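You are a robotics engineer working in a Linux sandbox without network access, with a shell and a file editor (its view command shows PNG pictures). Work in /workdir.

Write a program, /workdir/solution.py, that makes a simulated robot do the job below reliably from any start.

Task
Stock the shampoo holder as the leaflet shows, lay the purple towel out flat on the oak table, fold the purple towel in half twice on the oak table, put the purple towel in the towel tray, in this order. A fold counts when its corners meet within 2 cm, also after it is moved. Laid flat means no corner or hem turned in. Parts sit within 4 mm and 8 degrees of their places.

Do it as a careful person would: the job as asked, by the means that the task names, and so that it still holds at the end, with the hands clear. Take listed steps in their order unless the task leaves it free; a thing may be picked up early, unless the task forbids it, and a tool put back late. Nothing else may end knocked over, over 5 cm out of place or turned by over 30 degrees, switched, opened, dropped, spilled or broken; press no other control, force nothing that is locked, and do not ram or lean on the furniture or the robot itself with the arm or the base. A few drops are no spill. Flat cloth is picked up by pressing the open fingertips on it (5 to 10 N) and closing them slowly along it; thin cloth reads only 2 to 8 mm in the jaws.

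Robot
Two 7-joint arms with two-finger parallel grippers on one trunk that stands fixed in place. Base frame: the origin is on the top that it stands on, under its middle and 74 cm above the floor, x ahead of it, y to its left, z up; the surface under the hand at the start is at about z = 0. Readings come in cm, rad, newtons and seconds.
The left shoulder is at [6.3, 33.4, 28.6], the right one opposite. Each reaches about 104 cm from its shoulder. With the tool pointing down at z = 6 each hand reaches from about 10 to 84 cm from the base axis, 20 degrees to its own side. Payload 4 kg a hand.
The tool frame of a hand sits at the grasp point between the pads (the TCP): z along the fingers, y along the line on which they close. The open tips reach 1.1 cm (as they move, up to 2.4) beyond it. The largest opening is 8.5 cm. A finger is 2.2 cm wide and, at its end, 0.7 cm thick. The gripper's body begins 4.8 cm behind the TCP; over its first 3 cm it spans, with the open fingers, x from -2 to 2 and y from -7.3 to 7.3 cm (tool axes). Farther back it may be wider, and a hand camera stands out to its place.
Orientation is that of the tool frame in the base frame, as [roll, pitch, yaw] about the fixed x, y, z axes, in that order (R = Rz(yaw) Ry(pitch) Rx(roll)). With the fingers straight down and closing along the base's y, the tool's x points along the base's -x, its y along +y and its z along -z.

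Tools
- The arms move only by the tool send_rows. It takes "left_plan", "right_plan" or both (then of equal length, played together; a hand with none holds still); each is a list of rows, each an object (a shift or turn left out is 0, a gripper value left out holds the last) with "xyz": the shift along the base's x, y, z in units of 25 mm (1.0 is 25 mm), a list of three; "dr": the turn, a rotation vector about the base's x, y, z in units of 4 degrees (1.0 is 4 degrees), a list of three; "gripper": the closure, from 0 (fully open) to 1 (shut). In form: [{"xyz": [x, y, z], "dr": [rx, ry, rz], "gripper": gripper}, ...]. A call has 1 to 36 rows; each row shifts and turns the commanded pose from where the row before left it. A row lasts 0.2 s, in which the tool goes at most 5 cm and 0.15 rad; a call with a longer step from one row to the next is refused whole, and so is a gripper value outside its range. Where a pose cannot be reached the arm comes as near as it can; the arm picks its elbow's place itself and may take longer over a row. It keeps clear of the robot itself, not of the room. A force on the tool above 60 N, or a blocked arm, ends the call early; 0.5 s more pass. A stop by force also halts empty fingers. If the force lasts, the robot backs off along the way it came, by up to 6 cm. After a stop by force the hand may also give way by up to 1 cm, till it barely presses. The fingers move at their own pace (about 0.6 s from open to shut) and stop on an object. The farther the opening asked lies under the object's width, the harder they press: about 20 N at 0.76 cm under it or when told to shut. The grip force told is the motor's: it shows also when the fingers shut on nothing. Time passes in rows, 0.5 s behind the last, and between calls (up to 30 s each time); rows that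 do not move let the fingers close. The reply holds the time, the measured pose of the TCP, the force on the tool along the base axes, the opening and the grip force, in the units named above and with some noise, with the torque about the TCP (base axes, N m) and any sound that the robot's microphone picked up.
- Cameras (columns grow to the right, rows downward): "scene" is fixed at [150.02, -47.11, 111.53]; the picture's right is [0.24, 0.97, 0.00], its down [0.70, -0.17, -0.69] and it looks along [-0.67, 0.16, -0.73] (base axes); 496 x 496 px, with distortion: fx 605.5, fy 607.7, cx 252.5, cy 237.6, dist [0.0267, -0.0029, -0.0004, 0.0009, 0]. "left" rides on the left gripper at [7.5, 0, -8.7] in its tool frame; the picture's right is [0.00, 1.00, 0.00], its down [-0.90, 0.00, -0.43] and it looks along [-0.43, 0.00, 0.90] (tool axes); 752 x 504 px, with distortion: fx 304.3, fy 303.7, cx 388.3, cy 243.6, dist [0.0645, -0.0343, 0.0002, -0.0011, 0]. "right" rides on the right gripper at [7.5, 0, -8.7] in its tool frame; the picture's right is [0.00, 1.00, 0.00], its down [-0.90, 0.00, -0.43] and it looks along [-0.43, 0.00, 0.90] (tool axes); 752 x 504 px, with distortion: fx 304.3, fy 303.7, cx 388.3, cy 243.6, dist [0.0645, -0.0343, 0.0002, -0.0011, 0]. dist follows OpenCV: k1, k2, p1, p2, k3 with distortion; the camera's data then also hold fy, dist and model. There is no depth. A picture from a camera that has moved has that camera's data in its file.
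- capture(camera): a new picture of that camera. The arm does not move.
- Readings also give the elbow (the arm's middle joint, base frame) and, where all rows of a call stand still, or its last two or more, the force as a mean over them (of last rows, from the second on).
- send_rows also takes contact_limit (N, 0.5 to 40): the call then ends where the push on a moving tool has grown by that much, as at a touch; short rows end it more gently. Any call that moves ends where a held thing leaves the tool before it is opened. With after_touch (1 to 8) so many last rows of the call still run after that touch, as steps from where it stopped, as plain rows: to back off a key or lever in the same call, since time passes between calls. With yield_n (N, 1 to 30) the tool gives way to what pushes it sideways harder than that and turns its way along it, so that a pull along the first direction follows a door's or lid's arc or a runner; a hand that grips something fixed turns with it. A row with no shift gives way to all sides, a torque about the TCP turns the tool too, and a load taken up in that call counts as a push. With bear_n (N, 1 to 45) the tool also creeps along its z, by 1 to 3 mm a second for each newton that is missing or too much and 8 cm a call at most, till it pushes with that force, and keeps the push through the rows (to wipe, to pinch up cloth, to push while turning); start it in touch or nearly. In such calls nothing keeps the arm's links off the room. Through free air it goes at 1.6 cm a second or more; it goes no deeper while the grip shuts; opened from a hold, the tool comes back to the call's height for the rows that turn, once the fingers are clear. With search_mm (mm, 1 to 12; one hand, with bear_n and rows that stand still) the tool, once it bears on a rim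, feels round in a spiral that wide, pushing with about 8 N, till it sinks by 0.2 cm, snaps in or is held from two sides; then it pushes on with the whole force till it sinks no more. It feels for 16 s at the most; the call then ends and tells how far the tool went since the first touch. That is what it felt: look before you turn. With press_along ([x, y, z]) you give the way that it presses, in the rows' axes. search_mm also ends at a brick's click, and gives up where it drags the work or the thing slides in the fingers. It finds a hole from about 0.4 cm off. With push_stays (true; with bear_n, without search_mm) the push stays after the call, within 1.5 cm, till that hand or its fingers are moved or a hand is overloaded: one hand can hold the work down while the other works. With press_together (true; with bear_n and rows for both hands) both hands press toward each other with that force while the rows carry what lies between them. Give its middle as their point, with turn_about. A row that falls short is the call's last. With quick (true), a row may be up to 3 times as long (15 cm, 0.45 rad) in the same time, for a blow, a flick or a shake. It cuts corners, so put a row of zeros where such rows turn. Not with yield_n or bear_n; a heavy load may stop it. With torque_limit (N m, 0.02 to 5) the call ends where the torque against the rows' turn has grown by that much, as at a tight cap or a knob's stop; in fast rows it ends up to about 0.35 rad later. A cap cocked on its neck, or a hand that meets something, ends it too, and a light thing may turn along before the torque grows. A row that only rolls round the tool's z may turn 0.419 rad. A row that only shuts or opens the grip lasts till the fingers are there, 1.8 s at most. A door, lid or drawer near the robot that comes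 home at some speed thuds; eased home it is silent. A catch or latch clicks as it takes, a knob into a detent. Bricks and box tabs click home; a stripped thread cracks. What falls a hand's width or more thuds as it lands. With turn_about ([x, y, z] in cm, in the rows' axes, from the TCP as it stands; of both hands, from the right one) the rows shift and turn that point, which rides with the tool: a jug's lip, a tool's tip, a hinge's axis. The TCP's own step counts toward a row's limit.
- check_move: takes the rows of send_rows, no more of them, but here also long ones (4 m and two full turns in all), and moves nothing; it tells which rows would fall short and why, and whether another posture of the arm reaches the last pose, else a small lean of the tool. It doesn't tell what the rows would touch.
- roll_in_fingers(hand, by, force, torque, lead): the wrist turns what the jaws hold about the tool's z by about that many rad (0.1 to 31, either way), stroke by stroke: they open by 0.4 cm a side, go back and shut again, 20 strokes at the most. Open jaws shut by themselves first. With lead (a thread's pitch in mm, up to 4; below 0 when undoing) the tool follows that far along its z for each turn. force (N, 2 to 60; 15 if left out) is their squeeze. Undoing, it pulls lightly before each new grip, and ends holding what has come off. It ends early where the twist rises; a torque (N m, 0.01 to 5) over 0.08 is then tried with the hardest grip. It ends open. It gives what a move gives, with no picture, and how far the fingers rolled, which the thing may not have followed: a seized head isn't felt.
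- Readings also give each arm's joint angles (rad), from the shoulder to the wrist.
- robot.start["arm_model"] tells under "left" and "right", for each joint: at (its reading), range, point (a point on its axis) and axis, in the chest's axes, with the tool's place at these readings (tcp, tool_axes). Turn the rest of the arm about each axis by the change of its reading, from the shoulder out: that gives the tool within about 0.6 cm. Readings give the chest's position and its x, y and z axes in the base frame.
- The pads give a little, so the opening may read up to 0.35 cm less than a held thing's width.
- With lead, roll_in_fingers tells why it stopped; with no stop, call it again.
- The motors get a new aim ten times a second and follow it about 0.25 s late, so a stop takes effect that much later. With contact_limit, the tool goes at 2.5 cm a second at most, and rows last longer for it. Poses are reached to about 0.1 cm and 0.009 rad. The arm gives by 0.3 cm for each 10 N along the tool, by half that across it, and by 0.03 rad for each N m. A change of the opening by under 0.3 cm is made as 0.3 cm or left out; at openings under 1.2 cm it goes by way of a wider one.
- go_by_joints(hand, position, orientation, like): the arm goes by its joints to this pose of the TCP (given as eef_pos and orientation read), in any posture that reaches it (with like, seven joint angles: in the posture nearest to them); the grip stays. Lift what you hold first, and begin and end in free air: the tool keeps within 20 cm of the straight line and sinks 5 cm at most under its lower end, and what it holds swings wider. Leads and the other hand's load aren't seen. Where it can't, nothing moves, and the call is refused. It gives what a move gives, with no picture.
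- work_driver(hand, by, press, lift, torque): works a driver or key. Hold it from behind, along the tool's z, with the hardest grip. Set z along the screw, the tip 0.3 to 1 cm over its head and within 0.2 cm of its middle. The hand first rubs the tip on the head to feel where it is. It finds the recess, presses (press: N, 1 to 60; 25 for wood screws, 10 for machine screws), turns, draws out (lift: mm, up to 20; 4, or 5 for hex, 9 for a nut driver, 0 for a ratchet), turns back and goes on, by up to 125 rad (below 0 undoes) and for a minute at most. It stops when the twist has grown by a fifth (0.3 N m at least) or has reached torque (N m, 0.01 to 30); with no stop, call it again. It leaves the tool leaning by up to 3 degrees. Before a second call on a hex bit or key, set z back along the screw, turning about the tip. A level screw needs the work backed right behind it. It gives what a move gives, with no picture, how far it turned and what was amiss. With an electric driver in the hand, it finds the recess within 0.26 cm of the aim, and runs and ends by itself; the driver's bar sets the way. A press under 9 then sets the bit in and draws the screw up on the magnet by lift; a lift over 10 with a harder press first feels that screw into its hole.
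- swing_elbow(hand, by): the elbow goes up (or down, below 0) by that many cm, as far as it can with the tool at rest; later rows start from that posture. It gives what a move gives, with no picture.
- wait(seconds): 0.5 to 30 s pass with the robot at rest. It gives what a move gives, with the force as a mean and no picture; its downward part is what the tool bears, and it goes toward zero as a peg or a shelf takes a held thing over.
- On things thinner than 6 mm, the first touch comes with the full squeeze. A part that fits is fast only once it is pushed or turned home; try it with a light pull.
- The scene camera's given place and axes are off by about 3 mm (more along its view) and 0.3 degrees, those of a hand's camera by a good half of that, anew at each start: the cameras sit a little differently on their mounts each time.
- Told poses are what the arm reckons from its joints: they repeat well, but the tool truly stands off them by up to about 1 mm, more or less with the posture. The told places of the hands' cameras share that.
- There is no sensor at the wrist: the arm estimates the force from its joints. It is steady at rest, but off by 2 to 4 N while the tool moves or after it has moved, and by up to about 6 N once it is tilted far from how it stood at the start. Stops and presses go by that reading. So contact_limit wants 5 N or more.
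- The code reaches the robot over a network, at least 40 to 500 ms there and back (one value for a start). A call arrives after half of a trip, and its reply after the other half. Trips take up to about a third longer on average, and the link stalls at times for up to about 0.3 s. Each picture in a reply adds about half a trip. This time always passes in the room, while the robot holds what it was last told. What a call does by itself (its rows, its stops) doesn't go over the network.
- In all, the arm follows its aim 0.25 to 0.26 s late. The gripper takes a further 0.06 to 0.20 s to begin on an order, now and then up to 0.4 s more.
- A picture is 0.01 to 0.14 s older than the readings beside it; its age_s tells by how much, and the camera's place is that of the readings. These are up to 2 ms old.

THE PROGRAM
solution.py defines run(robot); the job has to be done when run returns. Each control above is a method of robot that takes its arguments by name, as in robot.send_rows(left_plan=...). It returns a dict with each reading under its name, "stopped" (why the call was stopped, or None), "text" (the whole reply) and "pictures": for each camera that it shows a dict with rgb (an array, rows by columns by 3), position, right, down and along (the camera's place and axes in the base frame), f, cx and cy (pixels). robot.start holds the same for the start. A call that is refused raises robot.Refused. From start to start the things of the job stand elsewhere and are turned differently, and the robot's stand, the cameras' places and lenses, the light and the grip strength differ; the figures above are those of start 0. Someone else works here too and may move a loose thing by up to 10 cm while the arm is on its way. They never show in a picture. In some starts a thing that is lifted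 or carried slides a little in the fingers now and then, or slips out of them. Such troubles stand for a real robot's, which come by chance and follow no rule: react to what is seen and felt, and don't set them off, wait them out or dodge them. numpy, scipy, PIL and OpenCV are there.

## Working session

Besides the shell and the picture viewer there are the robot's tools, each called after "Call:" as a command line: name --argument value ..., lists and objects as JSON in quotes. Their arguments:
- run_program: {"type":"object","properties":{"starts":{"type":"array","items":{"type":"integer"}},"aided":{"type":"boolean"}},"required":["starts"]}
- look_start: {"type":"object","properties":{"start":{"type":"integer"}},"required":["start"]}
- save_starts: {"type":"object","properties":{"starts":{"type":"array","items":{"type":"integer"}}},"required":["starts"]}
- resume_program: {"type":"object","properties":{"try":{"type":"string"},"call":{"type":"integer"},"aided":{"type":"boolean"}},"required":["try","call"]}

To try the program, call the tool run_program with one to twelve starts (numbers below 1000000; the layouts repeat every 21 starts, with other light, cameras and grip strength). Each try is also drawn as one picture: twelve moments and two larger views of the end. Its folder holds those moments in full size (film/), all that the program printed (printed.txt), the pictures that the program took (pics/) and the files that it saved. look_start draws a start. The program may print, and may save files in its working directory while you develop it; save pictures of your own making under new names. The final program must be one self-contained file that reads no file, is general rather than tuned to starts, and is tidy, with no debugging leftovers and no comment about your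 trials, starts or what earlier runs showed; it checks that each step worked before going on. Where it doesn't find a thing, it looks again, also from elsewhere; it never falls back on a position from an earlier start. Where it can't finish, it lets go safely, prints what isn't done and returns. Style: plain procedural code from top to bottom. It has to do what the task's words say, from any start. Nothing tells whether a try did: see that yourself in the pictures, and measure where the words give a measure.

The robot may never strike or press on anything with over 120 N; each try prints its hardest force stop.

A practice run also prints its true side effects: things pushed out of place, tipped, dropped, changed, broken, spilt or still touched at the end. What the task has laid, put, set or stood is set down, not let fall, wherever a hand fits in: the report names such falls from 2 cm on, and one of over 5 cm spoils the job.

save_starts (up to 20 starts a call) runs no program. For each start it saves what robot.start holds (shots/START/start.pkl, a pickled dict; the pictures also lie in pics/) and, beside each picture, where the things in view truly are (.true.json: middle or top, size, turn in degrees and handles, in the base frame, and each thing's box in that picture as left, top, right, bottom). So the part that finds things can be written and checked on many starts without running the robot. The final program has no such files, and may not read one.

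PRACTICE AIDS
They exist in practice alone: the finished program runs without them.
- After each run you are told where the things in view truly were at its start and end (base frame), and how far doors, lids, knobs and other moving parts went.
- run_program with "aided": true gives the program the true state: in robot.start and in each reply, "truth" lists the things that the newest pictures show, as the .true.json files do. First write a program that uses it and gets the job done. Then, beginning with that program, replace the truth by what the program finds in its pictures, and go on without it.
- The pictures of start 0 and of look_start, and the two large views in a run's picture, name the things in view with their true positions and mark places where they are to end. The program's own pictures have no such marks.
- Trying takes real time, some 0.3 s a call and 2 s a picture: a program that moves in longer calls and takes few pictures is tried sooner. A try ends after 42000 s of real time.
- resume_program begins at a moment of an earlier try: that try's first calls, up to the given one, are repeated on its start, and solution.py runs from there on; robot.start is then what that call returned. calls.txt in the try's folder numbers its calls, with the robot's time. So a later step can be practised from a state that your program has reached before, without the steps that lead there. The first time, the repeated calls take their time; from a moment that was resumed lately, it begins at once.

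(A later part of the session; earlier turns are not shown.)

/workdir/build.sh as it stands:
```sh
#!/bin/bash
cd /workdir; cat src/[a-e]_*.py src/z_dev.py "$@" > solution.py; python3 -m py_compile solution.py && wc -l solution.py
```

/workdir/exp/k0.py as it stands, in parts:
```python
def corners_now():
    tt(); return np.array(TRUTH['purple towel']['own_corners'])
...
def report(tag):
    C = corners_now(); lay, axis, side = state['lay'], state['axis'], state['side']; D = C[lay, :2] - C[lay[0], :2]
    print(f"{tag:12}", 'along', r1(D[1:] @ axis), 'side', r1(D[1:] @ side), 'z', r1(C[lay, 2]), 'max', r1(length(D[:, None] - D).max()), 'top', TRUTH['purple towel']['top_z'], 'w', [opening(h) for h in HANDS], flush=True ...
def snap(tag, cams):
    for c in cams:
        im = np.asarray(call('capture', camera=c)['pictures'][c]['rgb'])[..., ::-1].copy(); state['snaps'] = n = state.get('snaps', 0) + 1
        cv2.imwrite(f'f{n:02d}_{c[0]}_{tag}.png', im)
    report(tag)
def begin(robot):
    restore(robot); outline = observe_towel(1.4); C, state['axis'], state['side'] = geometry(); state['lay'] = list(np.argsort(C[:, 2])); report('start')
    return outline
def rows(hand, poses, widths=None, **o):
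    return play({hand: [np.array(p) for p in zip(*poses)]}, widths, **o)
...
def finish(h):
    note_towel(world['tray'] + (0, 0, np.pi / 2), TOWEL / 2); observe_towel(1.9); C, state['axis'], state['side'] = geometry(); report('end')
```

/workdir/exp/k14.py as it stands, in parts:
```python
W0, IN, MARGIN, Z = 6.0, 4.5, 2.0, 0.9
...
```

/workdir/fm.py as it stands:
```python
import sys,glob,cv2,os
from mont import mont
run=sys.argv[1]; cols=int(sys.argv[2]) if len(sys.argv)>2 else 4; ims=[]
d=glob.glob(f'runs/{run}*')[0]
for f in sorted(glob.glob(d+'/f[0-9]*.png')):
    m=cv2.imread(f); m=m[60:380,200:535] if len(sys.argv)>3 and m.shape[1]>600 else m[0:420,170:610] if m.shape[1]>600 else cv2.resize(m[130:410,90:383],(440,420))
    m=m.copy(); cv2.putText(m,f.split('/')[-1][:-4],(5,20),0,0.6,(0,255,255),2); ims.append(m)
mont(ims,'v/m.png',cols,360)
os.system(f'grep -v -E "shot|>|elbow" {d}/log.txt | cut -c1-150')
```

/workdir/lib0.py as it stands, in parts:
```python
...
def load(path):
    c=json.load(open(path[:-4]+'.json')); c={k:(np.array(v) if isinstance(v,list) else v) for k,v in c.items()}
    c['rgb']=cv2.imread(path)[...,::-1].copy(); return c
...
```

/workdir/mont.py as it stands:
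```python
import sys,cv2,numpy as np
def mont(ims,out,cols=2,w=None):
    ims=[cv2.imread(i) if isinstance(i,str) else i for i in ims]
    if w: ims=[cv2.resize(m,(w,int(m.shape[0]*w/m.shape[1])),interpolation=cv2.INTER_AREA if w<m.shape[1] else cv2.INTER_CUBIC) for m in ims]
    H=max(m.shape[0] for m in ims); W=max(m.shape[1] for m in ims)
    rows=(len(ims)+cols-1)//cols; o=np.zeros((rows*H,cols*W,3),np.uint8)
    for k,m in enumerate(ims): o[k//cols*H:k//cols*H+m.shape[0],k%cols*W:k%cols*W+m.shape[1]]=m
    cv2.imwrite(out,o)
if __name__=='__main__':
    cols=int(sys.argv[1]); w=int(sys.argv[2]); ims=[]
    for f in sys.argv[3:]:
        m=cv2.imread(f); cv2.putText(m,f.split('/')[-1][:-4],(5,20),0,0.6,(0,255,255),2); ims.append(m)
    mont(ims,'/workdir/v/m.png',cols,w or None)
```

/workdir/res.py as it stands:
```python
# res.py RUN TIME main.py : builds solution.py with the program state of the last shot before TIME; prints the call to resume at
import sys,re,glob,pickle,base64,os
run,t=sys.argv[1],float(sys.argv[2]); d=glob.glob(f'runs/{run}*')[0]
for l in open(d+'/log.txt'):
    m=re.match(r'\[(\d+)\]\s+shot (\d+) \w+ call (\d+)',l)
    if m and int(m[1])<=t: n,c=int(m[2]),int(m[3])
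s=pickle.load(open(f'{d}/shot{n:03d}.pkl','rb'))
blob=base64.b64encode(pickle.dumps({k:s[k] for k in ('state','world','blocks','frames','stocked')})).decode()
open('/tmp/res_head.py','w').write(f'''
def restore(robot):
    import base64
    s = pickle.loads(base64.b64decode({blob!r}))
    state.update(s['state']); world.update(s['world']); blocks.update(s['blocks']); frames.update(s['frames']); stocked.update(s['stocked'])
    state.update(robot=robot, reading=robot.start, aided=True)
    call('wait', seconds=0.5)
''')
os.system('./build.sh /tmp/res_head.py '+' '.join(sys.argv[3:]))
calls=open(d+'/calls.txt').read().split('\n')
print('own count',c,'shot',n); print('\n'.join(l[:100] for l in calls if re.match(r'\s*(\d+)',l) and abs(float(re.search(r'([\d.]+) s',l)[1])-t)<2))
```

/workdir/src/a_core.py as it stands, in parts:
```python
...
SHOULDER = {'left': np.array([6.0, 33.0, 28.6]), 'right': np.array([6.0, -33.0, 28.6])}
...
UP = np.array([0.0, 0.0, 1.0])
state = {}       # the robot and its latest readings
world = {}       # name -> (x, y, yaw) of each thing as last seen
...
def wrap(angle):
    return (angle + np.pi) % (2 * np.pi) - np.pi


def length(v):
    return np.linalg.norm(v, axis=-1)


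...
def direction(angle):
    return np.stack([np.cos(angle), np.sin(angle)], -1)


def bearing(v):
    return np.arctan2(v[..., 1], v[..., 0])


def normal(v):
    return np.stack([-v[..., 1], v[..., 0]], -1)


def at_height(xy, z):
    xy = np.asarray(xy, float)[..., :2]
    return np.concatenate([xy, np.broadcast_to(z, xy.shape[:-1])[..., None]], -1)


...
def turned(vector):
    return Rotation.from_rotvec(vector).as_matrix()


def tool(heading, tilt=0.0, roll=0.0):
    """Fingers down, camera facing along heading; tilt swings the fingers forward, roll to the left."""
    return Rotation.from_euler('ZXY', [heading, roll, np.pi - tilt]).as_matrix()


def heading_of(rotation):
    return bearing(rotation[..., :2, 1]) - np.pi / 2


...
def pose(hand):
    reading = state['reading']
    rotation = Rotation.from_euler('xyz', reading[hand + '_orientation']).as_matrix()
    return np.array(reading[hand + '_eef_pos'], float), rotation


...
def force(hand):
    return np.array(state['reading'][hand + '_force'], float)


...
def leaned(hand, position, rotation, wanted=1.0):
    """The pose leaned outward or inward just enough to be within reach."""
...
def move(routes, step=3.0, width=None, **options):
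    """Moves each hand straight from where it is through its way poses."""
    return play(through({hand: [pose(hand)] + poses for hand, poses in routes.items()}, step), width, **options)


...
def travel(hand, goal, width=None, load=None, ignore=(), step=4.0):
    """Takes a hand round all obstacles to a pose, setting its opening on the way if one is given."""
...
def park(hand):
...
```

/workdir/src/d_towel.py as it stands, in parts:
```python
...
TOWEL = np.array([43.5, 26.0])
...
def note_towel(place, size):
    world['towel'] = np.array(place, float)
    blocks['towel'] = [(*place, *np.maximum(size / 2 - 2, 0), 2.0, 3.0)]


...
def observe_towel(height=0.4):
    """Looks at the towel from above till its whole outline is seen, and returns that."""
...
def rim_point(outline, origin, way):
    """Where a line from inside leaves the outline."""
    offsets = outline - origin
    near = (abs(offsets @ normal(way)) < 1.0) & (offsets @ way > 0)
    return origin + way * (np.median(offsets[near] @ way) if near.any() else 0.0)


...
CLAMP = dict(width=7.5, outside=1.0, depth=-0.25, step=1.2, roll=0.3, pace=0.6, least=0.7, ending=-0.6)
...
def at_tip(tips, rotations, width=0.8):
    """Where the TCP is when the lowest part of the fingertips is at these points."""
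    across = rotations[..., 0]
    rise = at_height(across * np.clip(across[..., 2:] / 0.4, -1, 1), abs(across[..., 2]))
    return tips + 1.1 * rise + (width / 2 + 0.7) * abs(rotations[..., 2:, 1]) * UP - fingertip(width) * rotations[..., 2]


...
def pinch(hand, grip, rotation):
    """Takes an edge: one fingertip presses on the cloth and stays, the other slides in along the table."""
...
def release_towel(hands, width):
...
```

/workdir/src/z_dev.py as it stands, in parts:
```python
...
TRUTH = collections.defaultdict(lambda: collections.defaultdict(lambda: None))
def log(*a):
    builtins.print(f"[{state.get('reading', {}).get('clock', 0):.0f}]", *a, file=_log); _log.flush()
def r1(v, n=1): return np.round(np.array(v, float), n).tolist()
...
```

View /workdir/v/m.png

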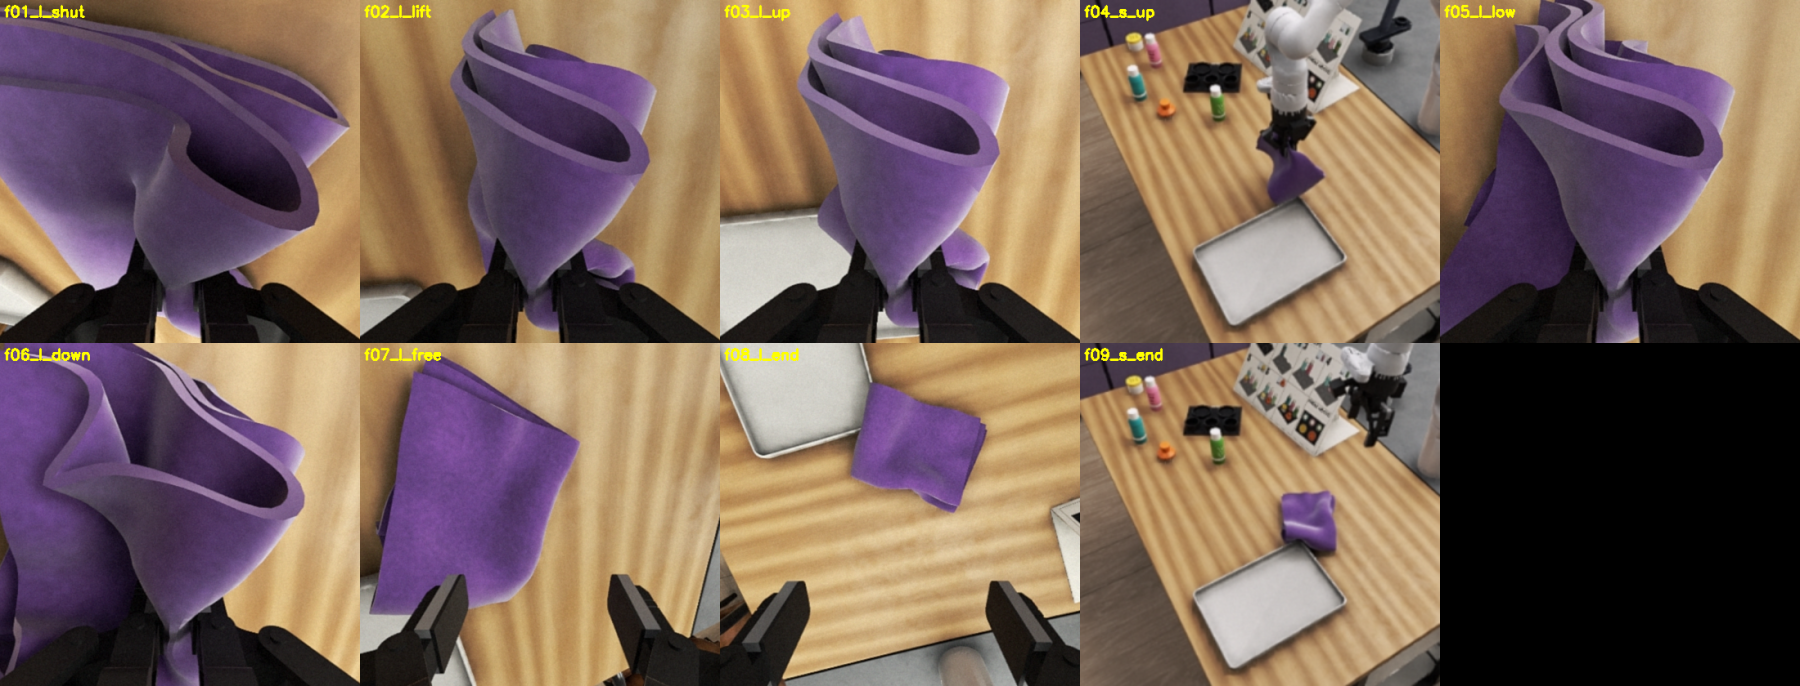

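```bash
cd /workdir && python3 fm.py 041 5 >/dev/null; cp v/m.png v/m41.png; python3 fm.py 036 5 > /dev/null; cat exp/k6.py | head -30; grep -l "8.5, 3" exp/k*.py
```

```text
BACK, MARGIN, Z = 3.0, 1.3, 1.2
def run(robot):
    try:
        outline = begin(robot); axis, side = state['axis'], state['side']; c = world['towel'][:2].copy(); A = 'left'
        end = rim_point(outline, c, axis); flank = rim_point(outline, end - BACK * axis, side); R0 = tool(bearing(-axis))
        def ruck(g, z, flank=flank, side=side, R=R0):
            g = max(g, 1.8); return at_tip(at_height(flank - (MARGIN + g / 2) * side, z), R, g), R
        park('right'); travel(A, ruck(8.5, 8.0), 8.5); move({A: [ruck(8.5, 2.8)]}, 1.5); f0 = force(A)
        move({A: [ruck(8.5, Z)]}, 0.4); log(r1(force(A) - f0)); report('pressed')
        gaps = np.r_[np.arange(8.0, 0, -0.5), 0, 0]; rows(A, [ruck(g, Z) for g in gaps], gaps); log(r1(force(A) - f0)); snap('shut', [A])
        move({A: [ruck(0, 15.0, flank - 6 * axis)]}, 1.0); snap('up', [A, 'scene']); log(TRUTH['purple towel']['centre'], r1(pose(A)[0]))
        tray = world['tray']; axis2 = -direction(tray[2] + np.pi / 2) * np.sign(direction(tray[2] + np.pi / 2)[0]); spin = turned(wrap(bearing(axis2) - bearing(axis)) * UP)
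        side2 = spin[:2, :2] @ side; flank2 = tray[:2] + (12.2 - BACK) * axis2 + 7.0 * side2
        there = lambda g, z, s=0, l=0: ruck(g, z, flank2 + s * axis2 + l * side2, side2, spin @ R0)
        move({A: [there(0, 15.0, -9, -4)]}, 2.0); state['axis'], state['side'] = axis2, side2; snap('over', ['scene']); log(TRUTH['purple towel']['centre'], r1(pose(A)[0]))
        move({A: [there(0, 12.5, -9, -4), there(0, 7.5, -3, -3)]}, 0.8); snap('half', [A])
        move({A: [there(0, 3.5, 0, 0.8)]}, 0.6); snap('low', [A])
        move({A: [there(0, Z + 0.5)]}, 0.5); log(r1(force(A) - f0)); snap('down', [A])
        gaps = np.r_[np.arange(2.0, 8.6, 0.5), 8.5]; rows(A, [there(g, Z + 0.5) for g in gaps], gaps); log(r1(force(A) - f0)); snap('open', [A])
        move({A: [there(8.5, 9.0)]}, 1.0); snap('free', [A]); finish(A); snap('end', [A])
    except Exception: log(traceback.format_exc())
exp/k12.py
exp/k4.py
```

View /workdir/v/m41.png

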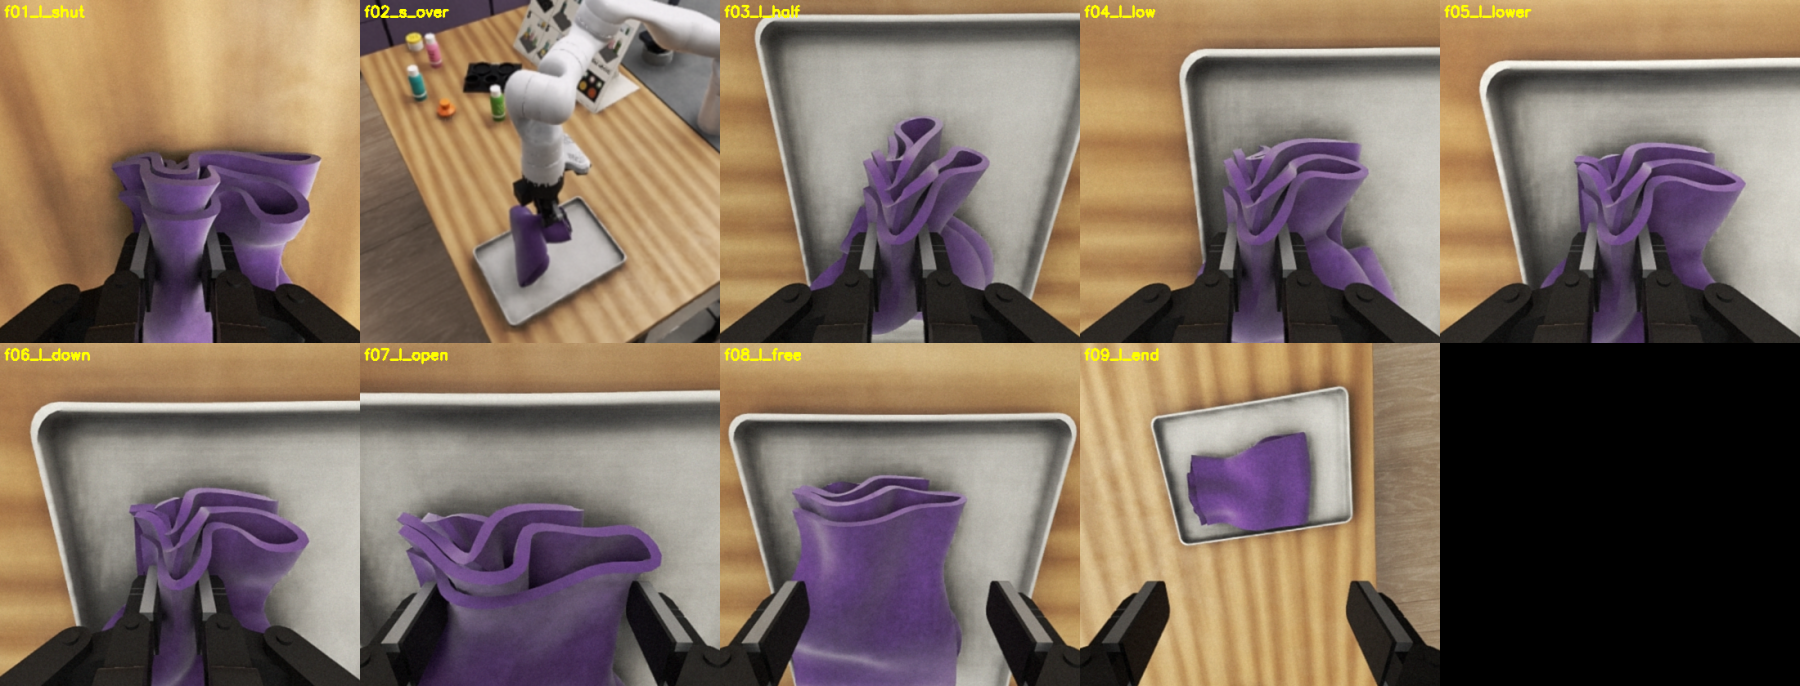

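```bash
cd /workdir && cat > exp/m1.py <<'EOF'
import json, os
def next_job():
    q = json.load(open('/workdir/queue.json')); job = q.pop(0); json.dump(q, open('/workdir/queue.json', 'w')); return job
def ridge_pose(pin, out, g, z, R, roll=0.0):
    g = max(g, 1.8); R = turned(roll * at_height(normal(out), 0.0)) @ R
    return at_tip(at_height(pin - g / 2 * out, z), R, g), R
def tug(A, edge, inward, heading, P):
    style = dict(CLAMP, width=P.get('tw', 4.5), outside=0.7, step=P.get('tstep', 1.6), roll=0.35, least=0.3, depth=-0.15)
    if length(edge - SHOULDER[A][:2]) > 68 and inward @ (edge - SHOULDER[A][:2]) < -20: log('far')
    pinch(A, (edge, inward, heading, style), tool(heading)); snap('tugshut', [A])
    p, R = pose(A)
    move({A: [(p + 0.5 * UP - at_height(P['pull'] * inward, 0.0), R)]}, 0.7); snap('pulled', [A])
    release_towel([A], style['width'] + 0.5)
def run(robot):
    try:
        P = next_job(); log(P)
        outline = begin(robot); axis, side = state['axis'], state['side']; c = world['towel'][:2].copy(); A = 'left'
        end = rim_point(outline, c + 3 * side, axis); flank = rim_point(outline, c + 7 * axis, side)
        corner = c + ((end - c) @ axis) * axis + ((flank - c) @ side) * side
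        th = P['th']; out = np.cos(th) * side + np.sin(th) * axis; pin = corner - P['u'] * axis - P['v'] * side
        h = min((bearing(out) + f for f in (np.pi / 2, -np.pi / 2)), key=lambda h: abs(wrap(h - bearing(axis - side) + P.get('flip', 0))))
        R0 = tool(h); W0, Z = P['W0'], P['Z']
        here = lambda g, z, s=0, l=0: ridge_pose(pin + s * axis + l * side, out, g, z, R0)
        park('right'); travel(A, here(W0, 8.0), W0); move({A: [here(W0, 2.8)]}, 1.5); f0 = force(A)
        move({A: [here(W0, Z)]}, 0.4); log(r1(force(A) - f0))
        gaps = np.r_[np.arange(W0 - 0.5, 0, -0.5), 0, 0]; rows(A, [here(g, Z) for g in gaps], np.maximum(gaps, P.get('shut', 0))); log(r1(force(A) - f0)); snap('shut', [A])
        move({A: [here(0, z, s, l) for s, l, z in P['lift']]}, 1.5); report('up'); log(TRUTH['purple towel']['centre'], r1(pose(A)[0]))
        tray = world['tray']; axis2 = -direction(tray[2] + np.pi / 2) * np.sign(direction(tray[2] + np.pi / 2)[0]) * P.get('way', 1); spin = turned(wrap(bearing(axis2) - bearing(axis)) * UP)
        side2, out2 = spin[:2, :2] @ side, spin[:2, :2] @ out; pin2 = tray[:2] + (P['at'][0] - P['u']) * axis2 + (P['at'][1] - P['v']) * side2
        def there(g, z, s=0, l=0, roll=0.0): return leaned(A, *ridge_pose(pin2 + s * axis2 + l * side2, out2, g, z, spin @ R0, roll), 0.5)
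        s, l, z = P['lay'][0]
        travel(A, there(0, z, s, l), ignore=['towel'], step=2.0) if P.get('way', 1) < 0 else move({A: [there(0, z, s, l)]}, 2.0)
        state['axis'], state['side'] = axis2, side2; snap('over', ['scene']); log(TRUTH['purple towel']['centre'], r1(pose(A)[0]))
        for k, (s, l, z) in enumerate(P['lay'][1:]):
            move({A: [there(0, z, s, l)]}, 1.0 if z > 5 else 0.6); snap(f'lay{k}', [A] if z < 7 else [])
        W1 = P['W1']; gaps = np.r_[np.arange(2.0, W1 + 0.1, 0.7), W1]; rows(A, [there(g, z + P.get('rise', 0) * (g - 1.8), s, l) for g in gaps], gaps)
        move({A: [there(W1, 9.0, s, l)]}, 1.5); snap('free', [A])
        note_towel(world['tray'] + (0, 0, np.pi / 2), TOWEL / 2); outline = observe_towel(1.4); c = world['towel'][:2].copy()
        if P.get('pull'):
            if P['tug'] == 'side':
                edge, inward = rim_point(outline, rim_point(outline, c + 3 * side2, axis2) - P['tu'] * axis2, -side2), side2
            else:
                edge, inward = rim_point(outline, c + P.get('tu', 0) * side2, -axis2), axis2
            h = min((bearing(inward) + f for f in (np.pi / 2, -np.pi / 2)), key=lambda h: abs(wrap(h - heading_of(spin @ R0))))
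            tug(A, edge, inward, h, P); report('tugged')
        finish(A); snap('end', [A])
    except Exception: log(traceback.format_exc())
EOF
cat > queue.json <<'EOF'
[{"th":0,"u":3,"v":1.3,"W0":8.0,"Z":1.1,"lift":[[-1,0,5],[-6,0,16]],"at":[12.5,7.0],"lay":[[-12,-4,16],[-11,-4,12.5],[-3,-2,7.5],[-0.5,1.8,4.6],[0,0.2,2.6],[0,0,1.7]],"W1":5.5,"rise":0.3,"tug":"side","tu":3.5,"pull":5.0},
 {"th":1.571,"u":1.3,"v":3.0,"W0":8.0,"Z":1.1,"way":-1,"lift":[[-1,0,5],[-5,0,13],[-8,0,19]],"at":[10.5,6.0],"lay":[[-14,0,19],[-13,0,15],[-3,0,8],[2.2,0,4.6],[0.2,0,2.6],[0,0,1.7]],"W1":5.5,"rise":0.3,"tug":"spine","tu":1.5,"pull":7.0}]
EOF
python3 res.py 029_start13 291 exp/k0.py exp/m1.py
```

```text
1788 solution.py
own count 136 shot 29
135 291.4 s send_rows
136 291.5 s capture
137 291.8 s check_move
138 292.0 s check_move
```

Call:
resume_program --try "029_start13" --call 136 --aided true

```text
start 13: the program ran to its end; ended at 351 s after 57 calls; force stops 0; side effects: none; picture: runs/047_start13/film.png
truly, at the start (base frame, cm): shampoo holder middle [51.8, -18.1, 1.5], turned -31.0 degrees; small shampoo bottle middle [74.7, -21.3, 5.8], turned 55.0 degrees; small rinse bottle middle [65.0, -33.8, 5.8], turned 133.0 degrees; scalp tonic bottle middle [58.0, -1.1, 5.8], turned -32.0 degrees; small mask tub middle [67.5, -46.5, 2.1], turned -95.0 degrees; scalp brush middle [70.4, -10.6, 2.4], turned 153.0 degrees; purple towel middle [61.2, 14.9, 2.1], its own corners [[64.0, 16.3, 0.3], [70.8, 10.0, 1.8], [69.2, 9.5, 4.8], [44.6, 10.6, 0.7]], 30% lying open; oak table top [49.8, 9.0, 0.0], turned 90.0 degrees; towel tray top [68.0, 45.5, 0.5], turned 90.0 degrees; shampoo holder leaflet middle [26.7, -9.9, 13.3], turned 97.0 degrees
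truly, at the end (base frame, cm): shampoo holder middle [51.8, -18.1, 1.5], turned -31.0 degrees; small shampoo bottle middle [74.7, -21.3, 5.8], turned 55.0 degrees; small rinse bottle middle [65.0, -33.8, 5.8], turned 133.0 degrees; scalp tonic bottle middle [58.0, -1.1, 5.8], turned -32.0 degrees; small mask tub middle [67.5, -46.5, 2.1], turned -95.0 degrees; scalp brush middle [70.4, -10.6, 2.4], turned 153.0 degrees; purple towel middle [65.2, 43.7, 2.1], its own corners [[54.7, 39.6, 1.3], [56.0, 38.3, 0.7], [55.2, 40.3, 3.4], [54.3, 39.2, 2.2]], 24% lying open; oak table top [49.8, 9.0, 0.0], turned 90.0 degrees; towel tray top [68.0, 45.5, 0.5], turned 90.0 degrees; towel tray middle [68.0, 45.5, 1.1], turned 90.0 degrees
```

Call:
resume_program --try "029_start13" --call 136 --aided true

```text
start 13: the program ran to its end; ended at 355 s after 59 calls; force stops 0; side effects: none; picture: runs/048_start13/film.png
truly, at the start (base frame, cm): shampoo holder middle [51.8, -18.1, 1.5], turned -31.0 degrees; small shampoo bottle middle [74.7, -21.3, 5.8], turned 55.0 degrees; small rinse bottle middle [65.0, -33.8, 5.8], turned 133.0 degrees; scalp tonic bottle middle [58.0, -1.1, 5.8], turned -32.0 degrees; small mask tub middle [67.5, -46.5, 2.1], turned -95.0 degrees; scalp brush middle [70.4, -10.6, 2.4], turned 153.0 degrees; purple towel middle [61.2, 14.9, 2.1], its own corners [[64.0, 16.3, 0.3], [70.8, 10.0, 1.8], [69.2, 9.5, 4.8], [44.6, 10.6, 0.7]], 30% lying open; oak table top [49.8, 9.0, 0.0], turned 90.0 degrees; towel tray top [68.0, 45.5, 0.5], turned 90.0 degrees; shampoo holder leaflet middle [26.7, -9.9, 13.3], turned 97.0 degrees
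truly, at the end (base frame, cm): shampoo holder middle [51.8, -18.1, 1.5], turned -31.0 degrees; small shampoo bottle middle [74.7, -21.3, 5.8], turned 55.0 degrees; small rinse bottle middle [65.0, -33.8, 5.8], turned 133.0 degrees; scalp tonic bottle middle [58.0, -1.1, 5.8], turned -32.0 degrees; small mask tub middle [67.5, -46.5, 2.1], turned -95.0 degrees; scalp brush middle [70.4, -10.6, 2.4], turned 153.0 degrees; purple towel middle [68.2, 47.2, 2.1], its own corners [[78.4, 50.5, 1.3], [78.4, 51.6, 0.7], [76.6, 51.1, 2.6], [78.4, 50.9, 1.9]], 24% lying open; oak table top [49.8, 9.0, 0.0], turned 90.0 degrees; towel tray top [68.0, 45.5, 0.5], turned 90.0 degrees; towel tray middle [68.0, 45.5, 1.1], turned 90.0 degrees
```

```bash
cd /workdir; python3 fm.py 047 5; cp v/m.png v/m1.png; python3 fm.py 048 5
```

```text
[0] {'th': 0, 'u': 3, 'v': 1.3, 'W0': 8.0, 'Z': 1.1, 'lift': [[-1, 0, 5], [-6, 0, 16]], 'at': [12.5, 7.0], 'lay': [[-12, -4, 16], [-11, -4, 12.5], [-3
[294] towel [37.36, 29.33, 1.46] [22.3, 13.45] area 0.252 1 T [[42.2, 17.4, 0.8], [42.8, 17.8, 0.3], [42.4, 18.8, 2.1], [42.3, 17.4, 1.5]] open 0.27 t
start        along [0.5, 0.5, -0.9] side [-0.6, -0.5, -0.5] z [0.3, 0.8, 1.5, 2.1] max 1.4 top 3.4 w [8.51, 5.52]
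[300] [-1.2, 1.5, 6.4]
[304] [-1.8, 2.6, 9.5]
shut         along [0.5, 0.5, -0.9] side [-0.6, -0.3, -0.6] z [0.2, 0.4, 0.8, 0.8] max 1.5 top 4.3 w [2.23, 5.52]
up           along [0.5, 0.4, -1.0] side [0.5, 1.2, 0.7] z [11.7, 13.7, 14.1, 14.7] max 1.5 top 18.8 w [2.16, 5.52]
[308] [41.6, 30.3, 11.1] [41.6, 26.8, 18.1]
over         along [0.5, 0.6, -0.8] side [0.6, 1.1, 0.5] z [11.8, 14.1, 14.6, 15.2] max 1.5 top 19.1 w [1.63, 5.52]
[312] [74.3, 45.1, 11.4] [70.6, 45.0, 18.4]
lay0         along [0.5, 0.6, -0.9] side [0.7, 1.2, 0.6] z [8.4, 10.7, 11.2, 11.7] max 1.6 top 15.7 w [1.63, 5.52]
lay1         along [0.5, 0.5, -0.9] side [0.8, 1.3, 0.6] z [3.3, 5.7, 6.2, 6.7] max 1.6 top 10.6 w [1.63, 5.52]
lay2         along [0.8, 0.9, -0.6] side [1.2, 1.6, 1.1] z [0.7, 2.8, 3.3, 3.8] max 1.8 top 7.8 w [1.63, 5.52]
lay3         along [1.2, 1.2, -0.1] side [-0.9, -0.6, -1.3] z [0.7, 1.1, 1.6, 2.0] max 1.5 top 5.9 w [1.63, 5.52]
lay4         along [1.3, 1.2, -0.2] side [-1.0, -0.8, -1.5] z [0.7, 1.0, 1.5, 1.7] max 1.6 top 5.5 w [1.63, 5.52]
free         along [1.3, 1.8, 0.3] side [-1.1, -0.3, -0.3] z [0.7, 1.1, 1.4, 2.1] max 1.8 top 5.8 w [5.57, 5.52]
[331] towel [64.99, 42.6, 0.14] [22.69, 13.82] area 0.219 1 T [[55.4, 39.7, 1.1], [56.7, 38.6, 0.7], [56.4, 38.9, 2.1], [54.9, 38.9, 1.4]] open 0.21 t
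[334] pinch left [58.8, 48.1] [-0.0, -1.0] tilt -0.0 shift 0.0 1.0
[341]    shut True -0.15 1.2 [2.0, 4.4, 5.0]
tugshut      along [1.2, 1.6, 0.5] side [-0.5, 0.2, 0.3] z [0.7, 1.3, 1.8, 3.8] max 1.6 top 5.2 w [1.2, 5.52]
pulled       along [1.3, 1.8, 0.9] side [-1.4, -1.2, -2.6] z [0.8, 1.4, 2.5, 3.6] max 2.8 top 4.5 w [1.15, 5.52]
[344]    laid [1.15] T [[54.6, 39.7, 1.4], [56.0, 38.3, 0.8], [55.1, 40.9, 3.6], [54.2, 39.5, 2.5]] open 0.23 top 4.5 gaps 01:2.0 32:1.7 03:0.4 12:2.8
tugged       along [1.3, 1.7, 0.8] side [-1.3, -0.9, -2.0] z [0.7, 1.3, 2.2, 3.4] max 2.2 top 4.6 w [4.97, 5.52]
[349] towel [65.39, 44.62, 3.09] [22.84, 13.62] area 0.241 1 T [[54.7, 39.6, 1.3], [56.0, 38.3, 0.7], [55.2, 40.3, 3.4], [54.3, 39.2, 2.2]] open 0.24 
end          along [1.4, 1.7, 0.9] side [-1.2, -0.8, -2.0] z [0.7, 1.3, 2.2, 3.4] max 2.2 top 4.6 w [8.51, 5.52]
end          along [1.4, 1.7, 0.9] side [-1.2, -0.8, -2.0] z [0.7, 1.3, 2.2, 3.4] max 2.2 top 4.6 w [8.51, 5.52]
[0] {'th': 1.571, 'u': 1.3, 'v': 3.0, 'W0': 8.0, 'Z': 1.1, 'way': -1, 'lift': [[-1, 0, 5], [-5, 0, 13], [-8, 0, 19]], 'at': [10.5, 6.0], 'lay': [[-14,
[294] towel [37.36, 29.33, 1.46] [22.3, 13.45] area 0.252 1 T [[42.2, 17.4, 0.8], [42.8, 17.8, 0.3], [42.4, 18.8, 2.1], [42.3, 17.4, 1.5]] open 0.27 t
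start        along [0.5, 0.5, -0.9] side [-0.6, -0.5, -0.5] z [0.3, 0.8, 1.5, 2.1] max 1.4 top 3.4 w [8.51, 5.52]
[300] [-1.4, 1.8, 6.0]
[304] [1.4, 4.1, 10.1]
shut         along [0.5, 0.7, -0.6] side [-0.6, -0.4, -0.7] z [0.3, 0.6, 1.2, 1.4] max 1.3 top 4.7 w [1.91, 5.52]
up           along [0.9, 1.2, 0.1] side [-0.5, -0.4, -0.7] z [15.8, 16.5, 17.0, 18.5] max 1.3 top 21.8 w [1.84, 5.52]
[309] [38.4, 29.2, 14.0] [40.7, 27.9, 20.8]
over         along [0.9, 1.3, 0.3] side [-0.4, -0.2, -0.6] z [16.4, 17.1, 17.6, 19.1] max 1.3 top 22.4 w [1.77, 5.52]
[316] [61.5, 46.9, 13.9] [62.5, 48.7, 21.4]
lay0         along [0.9, 1.3, 0.3] side [-0.4, -0.2, -0.6] z [12.4, 13.1, 13.5, 15.0] max 1.3 top 18.3 w [1.77, 5.52]
lay1         along [0.9, 1.3, 0.3] side [-0.4, -0.2, -0.6] z [5.2, 6.0, 6.4, 8.0] max 1.3 top 11.3 w [1.77, 5.52]
lay2         along [0.9, 1.1, 0.0] side [-0.4, -0.2, -0.7] z [2.0, 2.9, 3.5, 4.9] max 1.2 top 8.1 w [1.73, 5.52]
lay3         along [0.4, 0.7, -0.6] side [-0.5, -0.2, -0.7] z [0.9, 1.6, 2.1, 3.2] max 1.4 top 6.4 w [1.73, 5.52]
lay4         along [0.2, 0.5, -0.8] side [-0.5, -0.3, -0.7] z [1.0, 1.4, 2.0, 2.8] max 1.4 top 6.0 w [1.77, 5.52]
free         along [0.4, 0.4, -1.2] side [-0.3, 0.2, -0.1] z [1.2, 1.9, 2.9, 4.5] max 1.6 top 6.6 w [5.36, 5.52]
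[335] towel [73.57, 47.12, 2.74] [20.13, 14.95] area 0.221 1 T [[80.5, 51.4, 1.3], [79.9, 51.8, 0.7], [79.3, 51.7, 3.9], [80.7, 51.8, 2.3]] open 0.21 
[338] pinch left [63.5, 48.7] [1.0, -0.0] tilt -0.0 shift 0.05 1.0
[345]    shut True -0.15 0.85 [-0.9, 1.9, 4.0]
tugshut      along [0.7, 1.0, -0.2] side [-0.6, -0.2, -0.3] z [0.7, 1.0, 2.0, 3.8] max 1.2 top 6.3 w [0.85, 5.52]
pulled       along [0.0, -0.1, -1.9] side [-1.1, -0.7, -0.5] z [0.7, 1.3, 1.9, 2.7] max 2.0 top 6.0 w [0.85, 5.52]
[349]    laid [0.85] T [[78.4, 50.5, 1.3], [78.4, 51.6, 0.7], [76.5, 51.1, 2.7], [78.3, 50.9, 1.9]] open 0.23 top 6.0 gaps 01:1.1 32:1.8 03:0.4 12:2.0
tugged       along [0.0, 0.0, -1.8] side [-1.1, -0.7, -0.5] z [0.7, 1.3, 1.9, 2.6] max 1.9 top 5.7 w [5.04, 5.52]
[354] towel [68.29, 47.13, 2.83] [21.25, 14.32] area 0.243 1 T [[78.4, 50.5, 1.3], [78.4, 51.6, 0.7], [76.6, 51.1, 2.6], [78.4, 50.9, 1.9]] open 0.24 
end          along [0.3, 0.2, -1.6] side [-1.0, -0.7, -1.0] z [0.7, 1.3, 1.9, 2.6] max 1.9 top 5.7 w [8.51, 5.52]
end          along [0.3, 0.2, -1.6] side [-1.0, -0.7, -1.0] z [0.7, 1.3, 1.9, 2.6] max 1.9 top 5.7 w [8.51, 5.52]
```

View /workdir/v/m1.png

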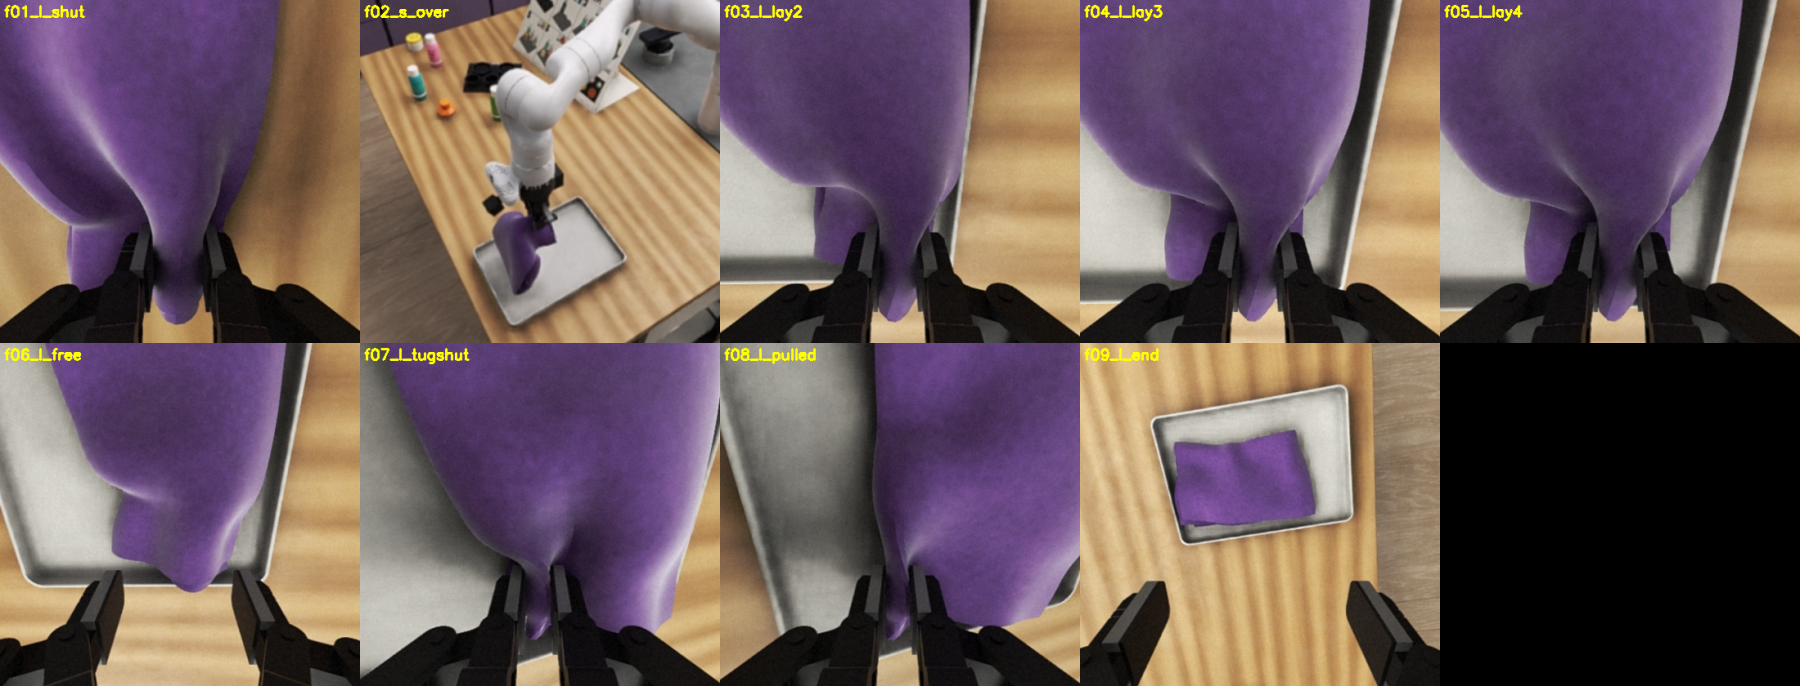

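View /workdir/v/m.png

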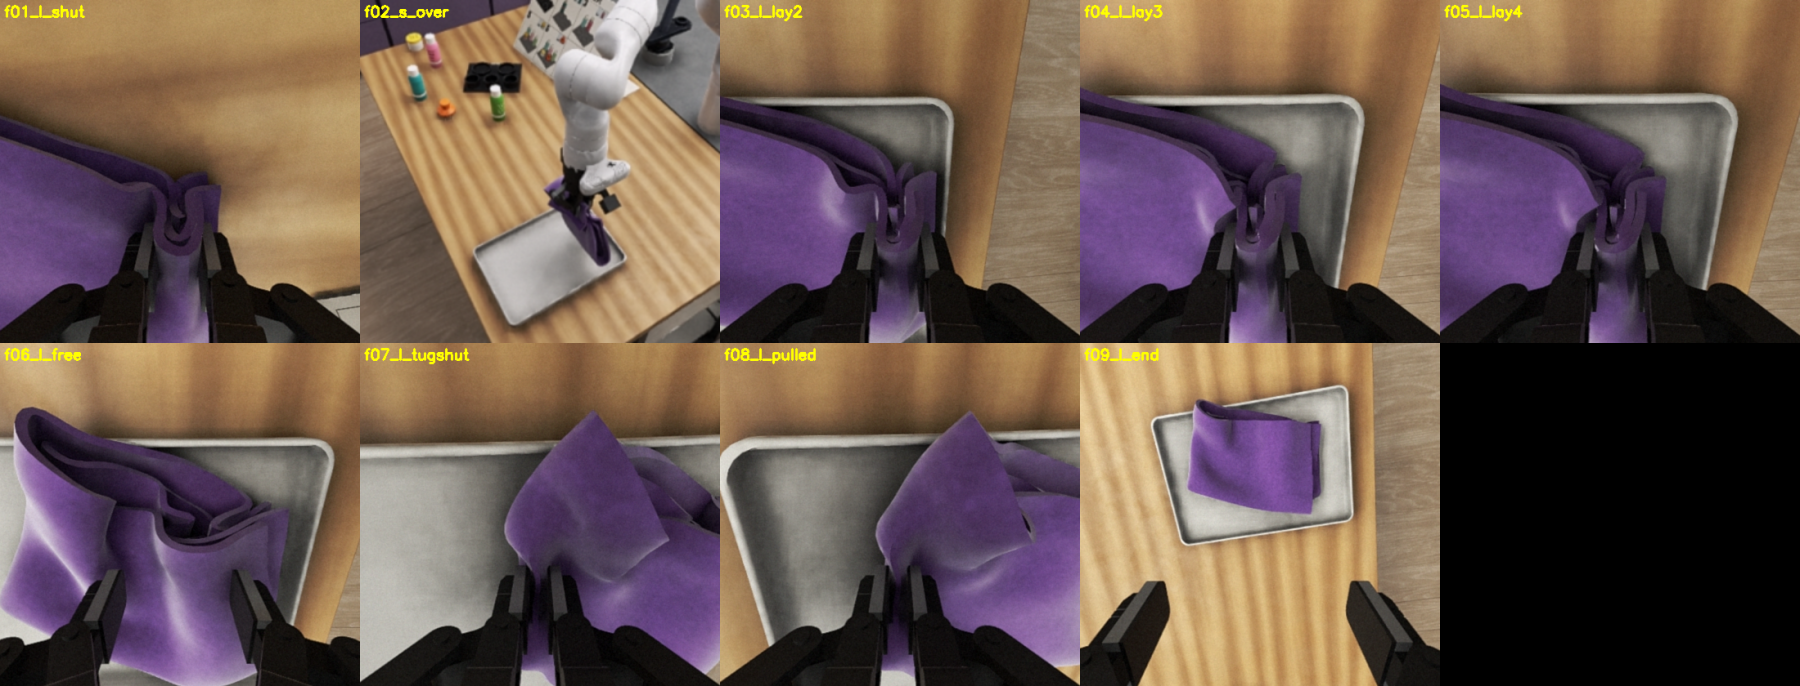

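```bash
cd /workdir && cat >> exp/m1.py <<'EOF'
carry_run = run
def run(robot):
    q = json.load(open('/workdir/queue.json'))
    if 'drags' not in q[0]: return carry_run(robot)
    try:
        P = next_job(); outline = begin(robot); axis, side = state['axis'], state['side']; A = 'left'
        R = tool(bearing(-axis)); park('right'); first = True
        for g, u, v, z, a, s in P['drags']:
            C = corners_now()[state['lay']]; p = C[3, :2] - u * axis - v * side; d = a * axis + s * side
            at = lambda q, z: (at_tip(at_height(q, z), R, max(g, 0.6)), R)
            (travel(A, at(p, 5.5), g) if first else move({A: [at(p, 5.5)]}, 2.0, g)); first = False
            move({A: [at(p, 3.5)]}, 1.0); f0 = force(A); move({A: [at(p, z), at(p, z)]}, 0.5); f = force(A) - f0
            move({A: [at(p + d, z), at(p + d, z), at(p + d, z + 1), at(p + d, 5.0)]}, 0.5)
            D = corners_now()[state['lay']] - C
            log(f'g{g} u{u} v{v} z{z} f{f[2]:.1f} d {a} {s} -> along', r1(D[:, :2] @ axis), 'side', r1(D[:, :2] @ side), 'top', TRUTH['purple towel']['top_z'])
        report('end'); observe_towel(1.4); snap('end', [A])
    except Exception: log(traceback.format_exc())
EOF
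python3 - <<'EOF'
import json
D=[]
for g,u,v,z in ((0,3,3,1.7),(8,3.5,6.7,1.7),(0,3,3,1.2),(8,3.5,6.7,1.2),(0,3,10,1.5)):
    for a,s in ((1.5,0),(0,1.5),(-1.5,0),(0,-1.5)): D.append((g,u,v,z,a,s))
json.dump([{'drags':D},
 {"th":1.571,"u":1.3,"v":3.8,"W0":7.5,"Z":1.1,"way":1,"lift":[[-1,0,5],[-5,-1.5,13],[-8,-2.5,19]],"at":[10.0,6.0],"lay":[[-14,-4.5,19],[-13,-4.5,15],[-3,-1.5,8],[2.2,0.4,4.6],[0.2,0,2.6],[0,0,1.7]],"W1":5.0,"rise":0.3,"tug":"spine","tu":0.5,"pull":4.5,"tw":5.5,"tstep":1.2}],open('queue.json','w'))
EOF
python3 res.py 029_start13 291 exp/k0.py exp/m1.py >/dev/null
```

```text
(no output)
```

Call:
resume_program --try "029_start13" --call 136 --aided true

```text
start 13: the program ran to its end; ended at 445 s after 133 calls; force stops 0; side effects: none; picture: runs/049_start13/film.png
truly, at the start (base frame, cm): shampoo holder middle [51.8, -18.1, 1.5], turned -31.0 degrees; small shampoo bottle middle [74.7, -21.3, 5.8], turned 55.0 degrees; small rinse bottle middle [65.0, -33.8, 5.8], turned 133.0 degrees; scalp tonic bottle middle [58.0, -1.1, 5.8], turned -32.0 degrees; small mask tub middle [67.5, -46.5, 2.1], turned -95.0 degrees; scalp brush middle [70.4, -10.6, 2.4], turned 153.0 degrees; purple towel middle [61.2, 14.9, 2.1], its own corners [[64.0, 16.3, 0.3], [70.8, 10.0, 1.8], [69.2, 9.5, 4.8], [44.6, 10.6, 0.7]], 30% lying open; oak table top [49.8, 9.0, 0.0], turned 90.0 degrees; towel tray top [68.0, 45.5, 0.5], turned 90.0 degrees; shampoo holder leaflet middle [26.7, -9.9, 13.3], turned 97.0 degrees
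truly, at the end (base frame, cm): shampoo holder middle [51.8, -18.1, 1.5], turned -31.0 degrees; small shampoo bottle middle [74.7, -21.3, 5.8], turned 55.0 degrees; small rinse bottle middle [65.0, -33.8, 5.8], turned 133.0 degrees; scalp tonic bottle middle [58.0, -1.1, 5.8], turned -32.0 degrees; small mask tub middle [67.5, -46.5, 2.1], turned -95.0 degrees; scalp brush middle [70.4, -10.6, 2.4], turned 153.0 degrees; purple towel middle [36.6, 27.7, 1.2], its own corners [[41.3, 16.4, 0.9], [41.9, 16.8, 0.3], [41.8, 17.6, 2.0], [41.5, 16.4, 1.4]], 27% lying open; oak table top [49.8, 9.0, 0.0], turned 90.0 degrees; towel tray top [68.0, 45.5, 0.5], turned 90.0 degrees
```

Call:
resume_program --try "029_start13" --call 136 --aided true

```text
start 13: the program ran to its end; ended at 346 s after 41 calls; force stops 0; side effects: none; picture: runs/050_start13/film.png
truly, at the start (base frame, cm): shampoo holder middle [51.8, -18.1, 1.5], turned -31.0 degrees; small shampoo bottle middle [74.7, -21.3, 5.8], turned 55.0 degrees; small rinse bottle middle [65.0, -33.8, 5.8], turned 133.0 degrees; scalp tonic bottle middle [58.0, -1.1, 5.8], turned -32.0 degrees; small mask tub middle [67.5, -46.5, 2.1], turned -95.0 degrees; scalp brush middle [70.4, -10.6, 2.4], turned 153.0 degrees; purple towel middle [61.2, 14.9, 2.1], its own corners [[64.0, 16.3, 0.3], [70.8, 10.0, 1.8], [69.2, 9.5, 4.8], [44.6, 10.6, 0.7]], 30% lying open; oak table top [49.8, 9.0, 0.0], turned 90.0 degrees; towel tray top [68.0, 45.5, 0.5], turned 90.0 degrees; shampoo holder leaflet middle [26.7, -9.9, 13.3], turned 97.0 degrees
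truly, at the end (base frame, cm): shampoo holder middle [51.8, -18.1, 1.5], turned -31.0 degrees; small shampoo bottle middle [74.7, -21.3, 5.8], turned 55.0 degrees; small rinse bottle middle [65.0, -33.8, 5.8], turned 133.0 degrees; scalp tonic bottle middle [58.0, -1.1, 5.8], turned -32.0 degrees; small mask tub middle [67.5, -46.5, 2.1], turned -95.0 degrees; scalp brush middle [70.4, -10.6, 2.4], turned 153.0 degrees; purple towel middle [63.9, 46.0, 2.3], its own corners [[57.9, 40.4, 0.8], [58.8, 39.5, 0.7], [57.8, 39.2, 3.7], [57.3, 39.8, 1.1]], 22% lying open; oak table top [49.8, 9.0, 0.0], turned 90.0 degrees; towel tray top [68.0, 45.5, 0.5], turned 90.0 degrees; towel tray middle [68.0, 45.5, 1.1], turned 90.0 degrees
```

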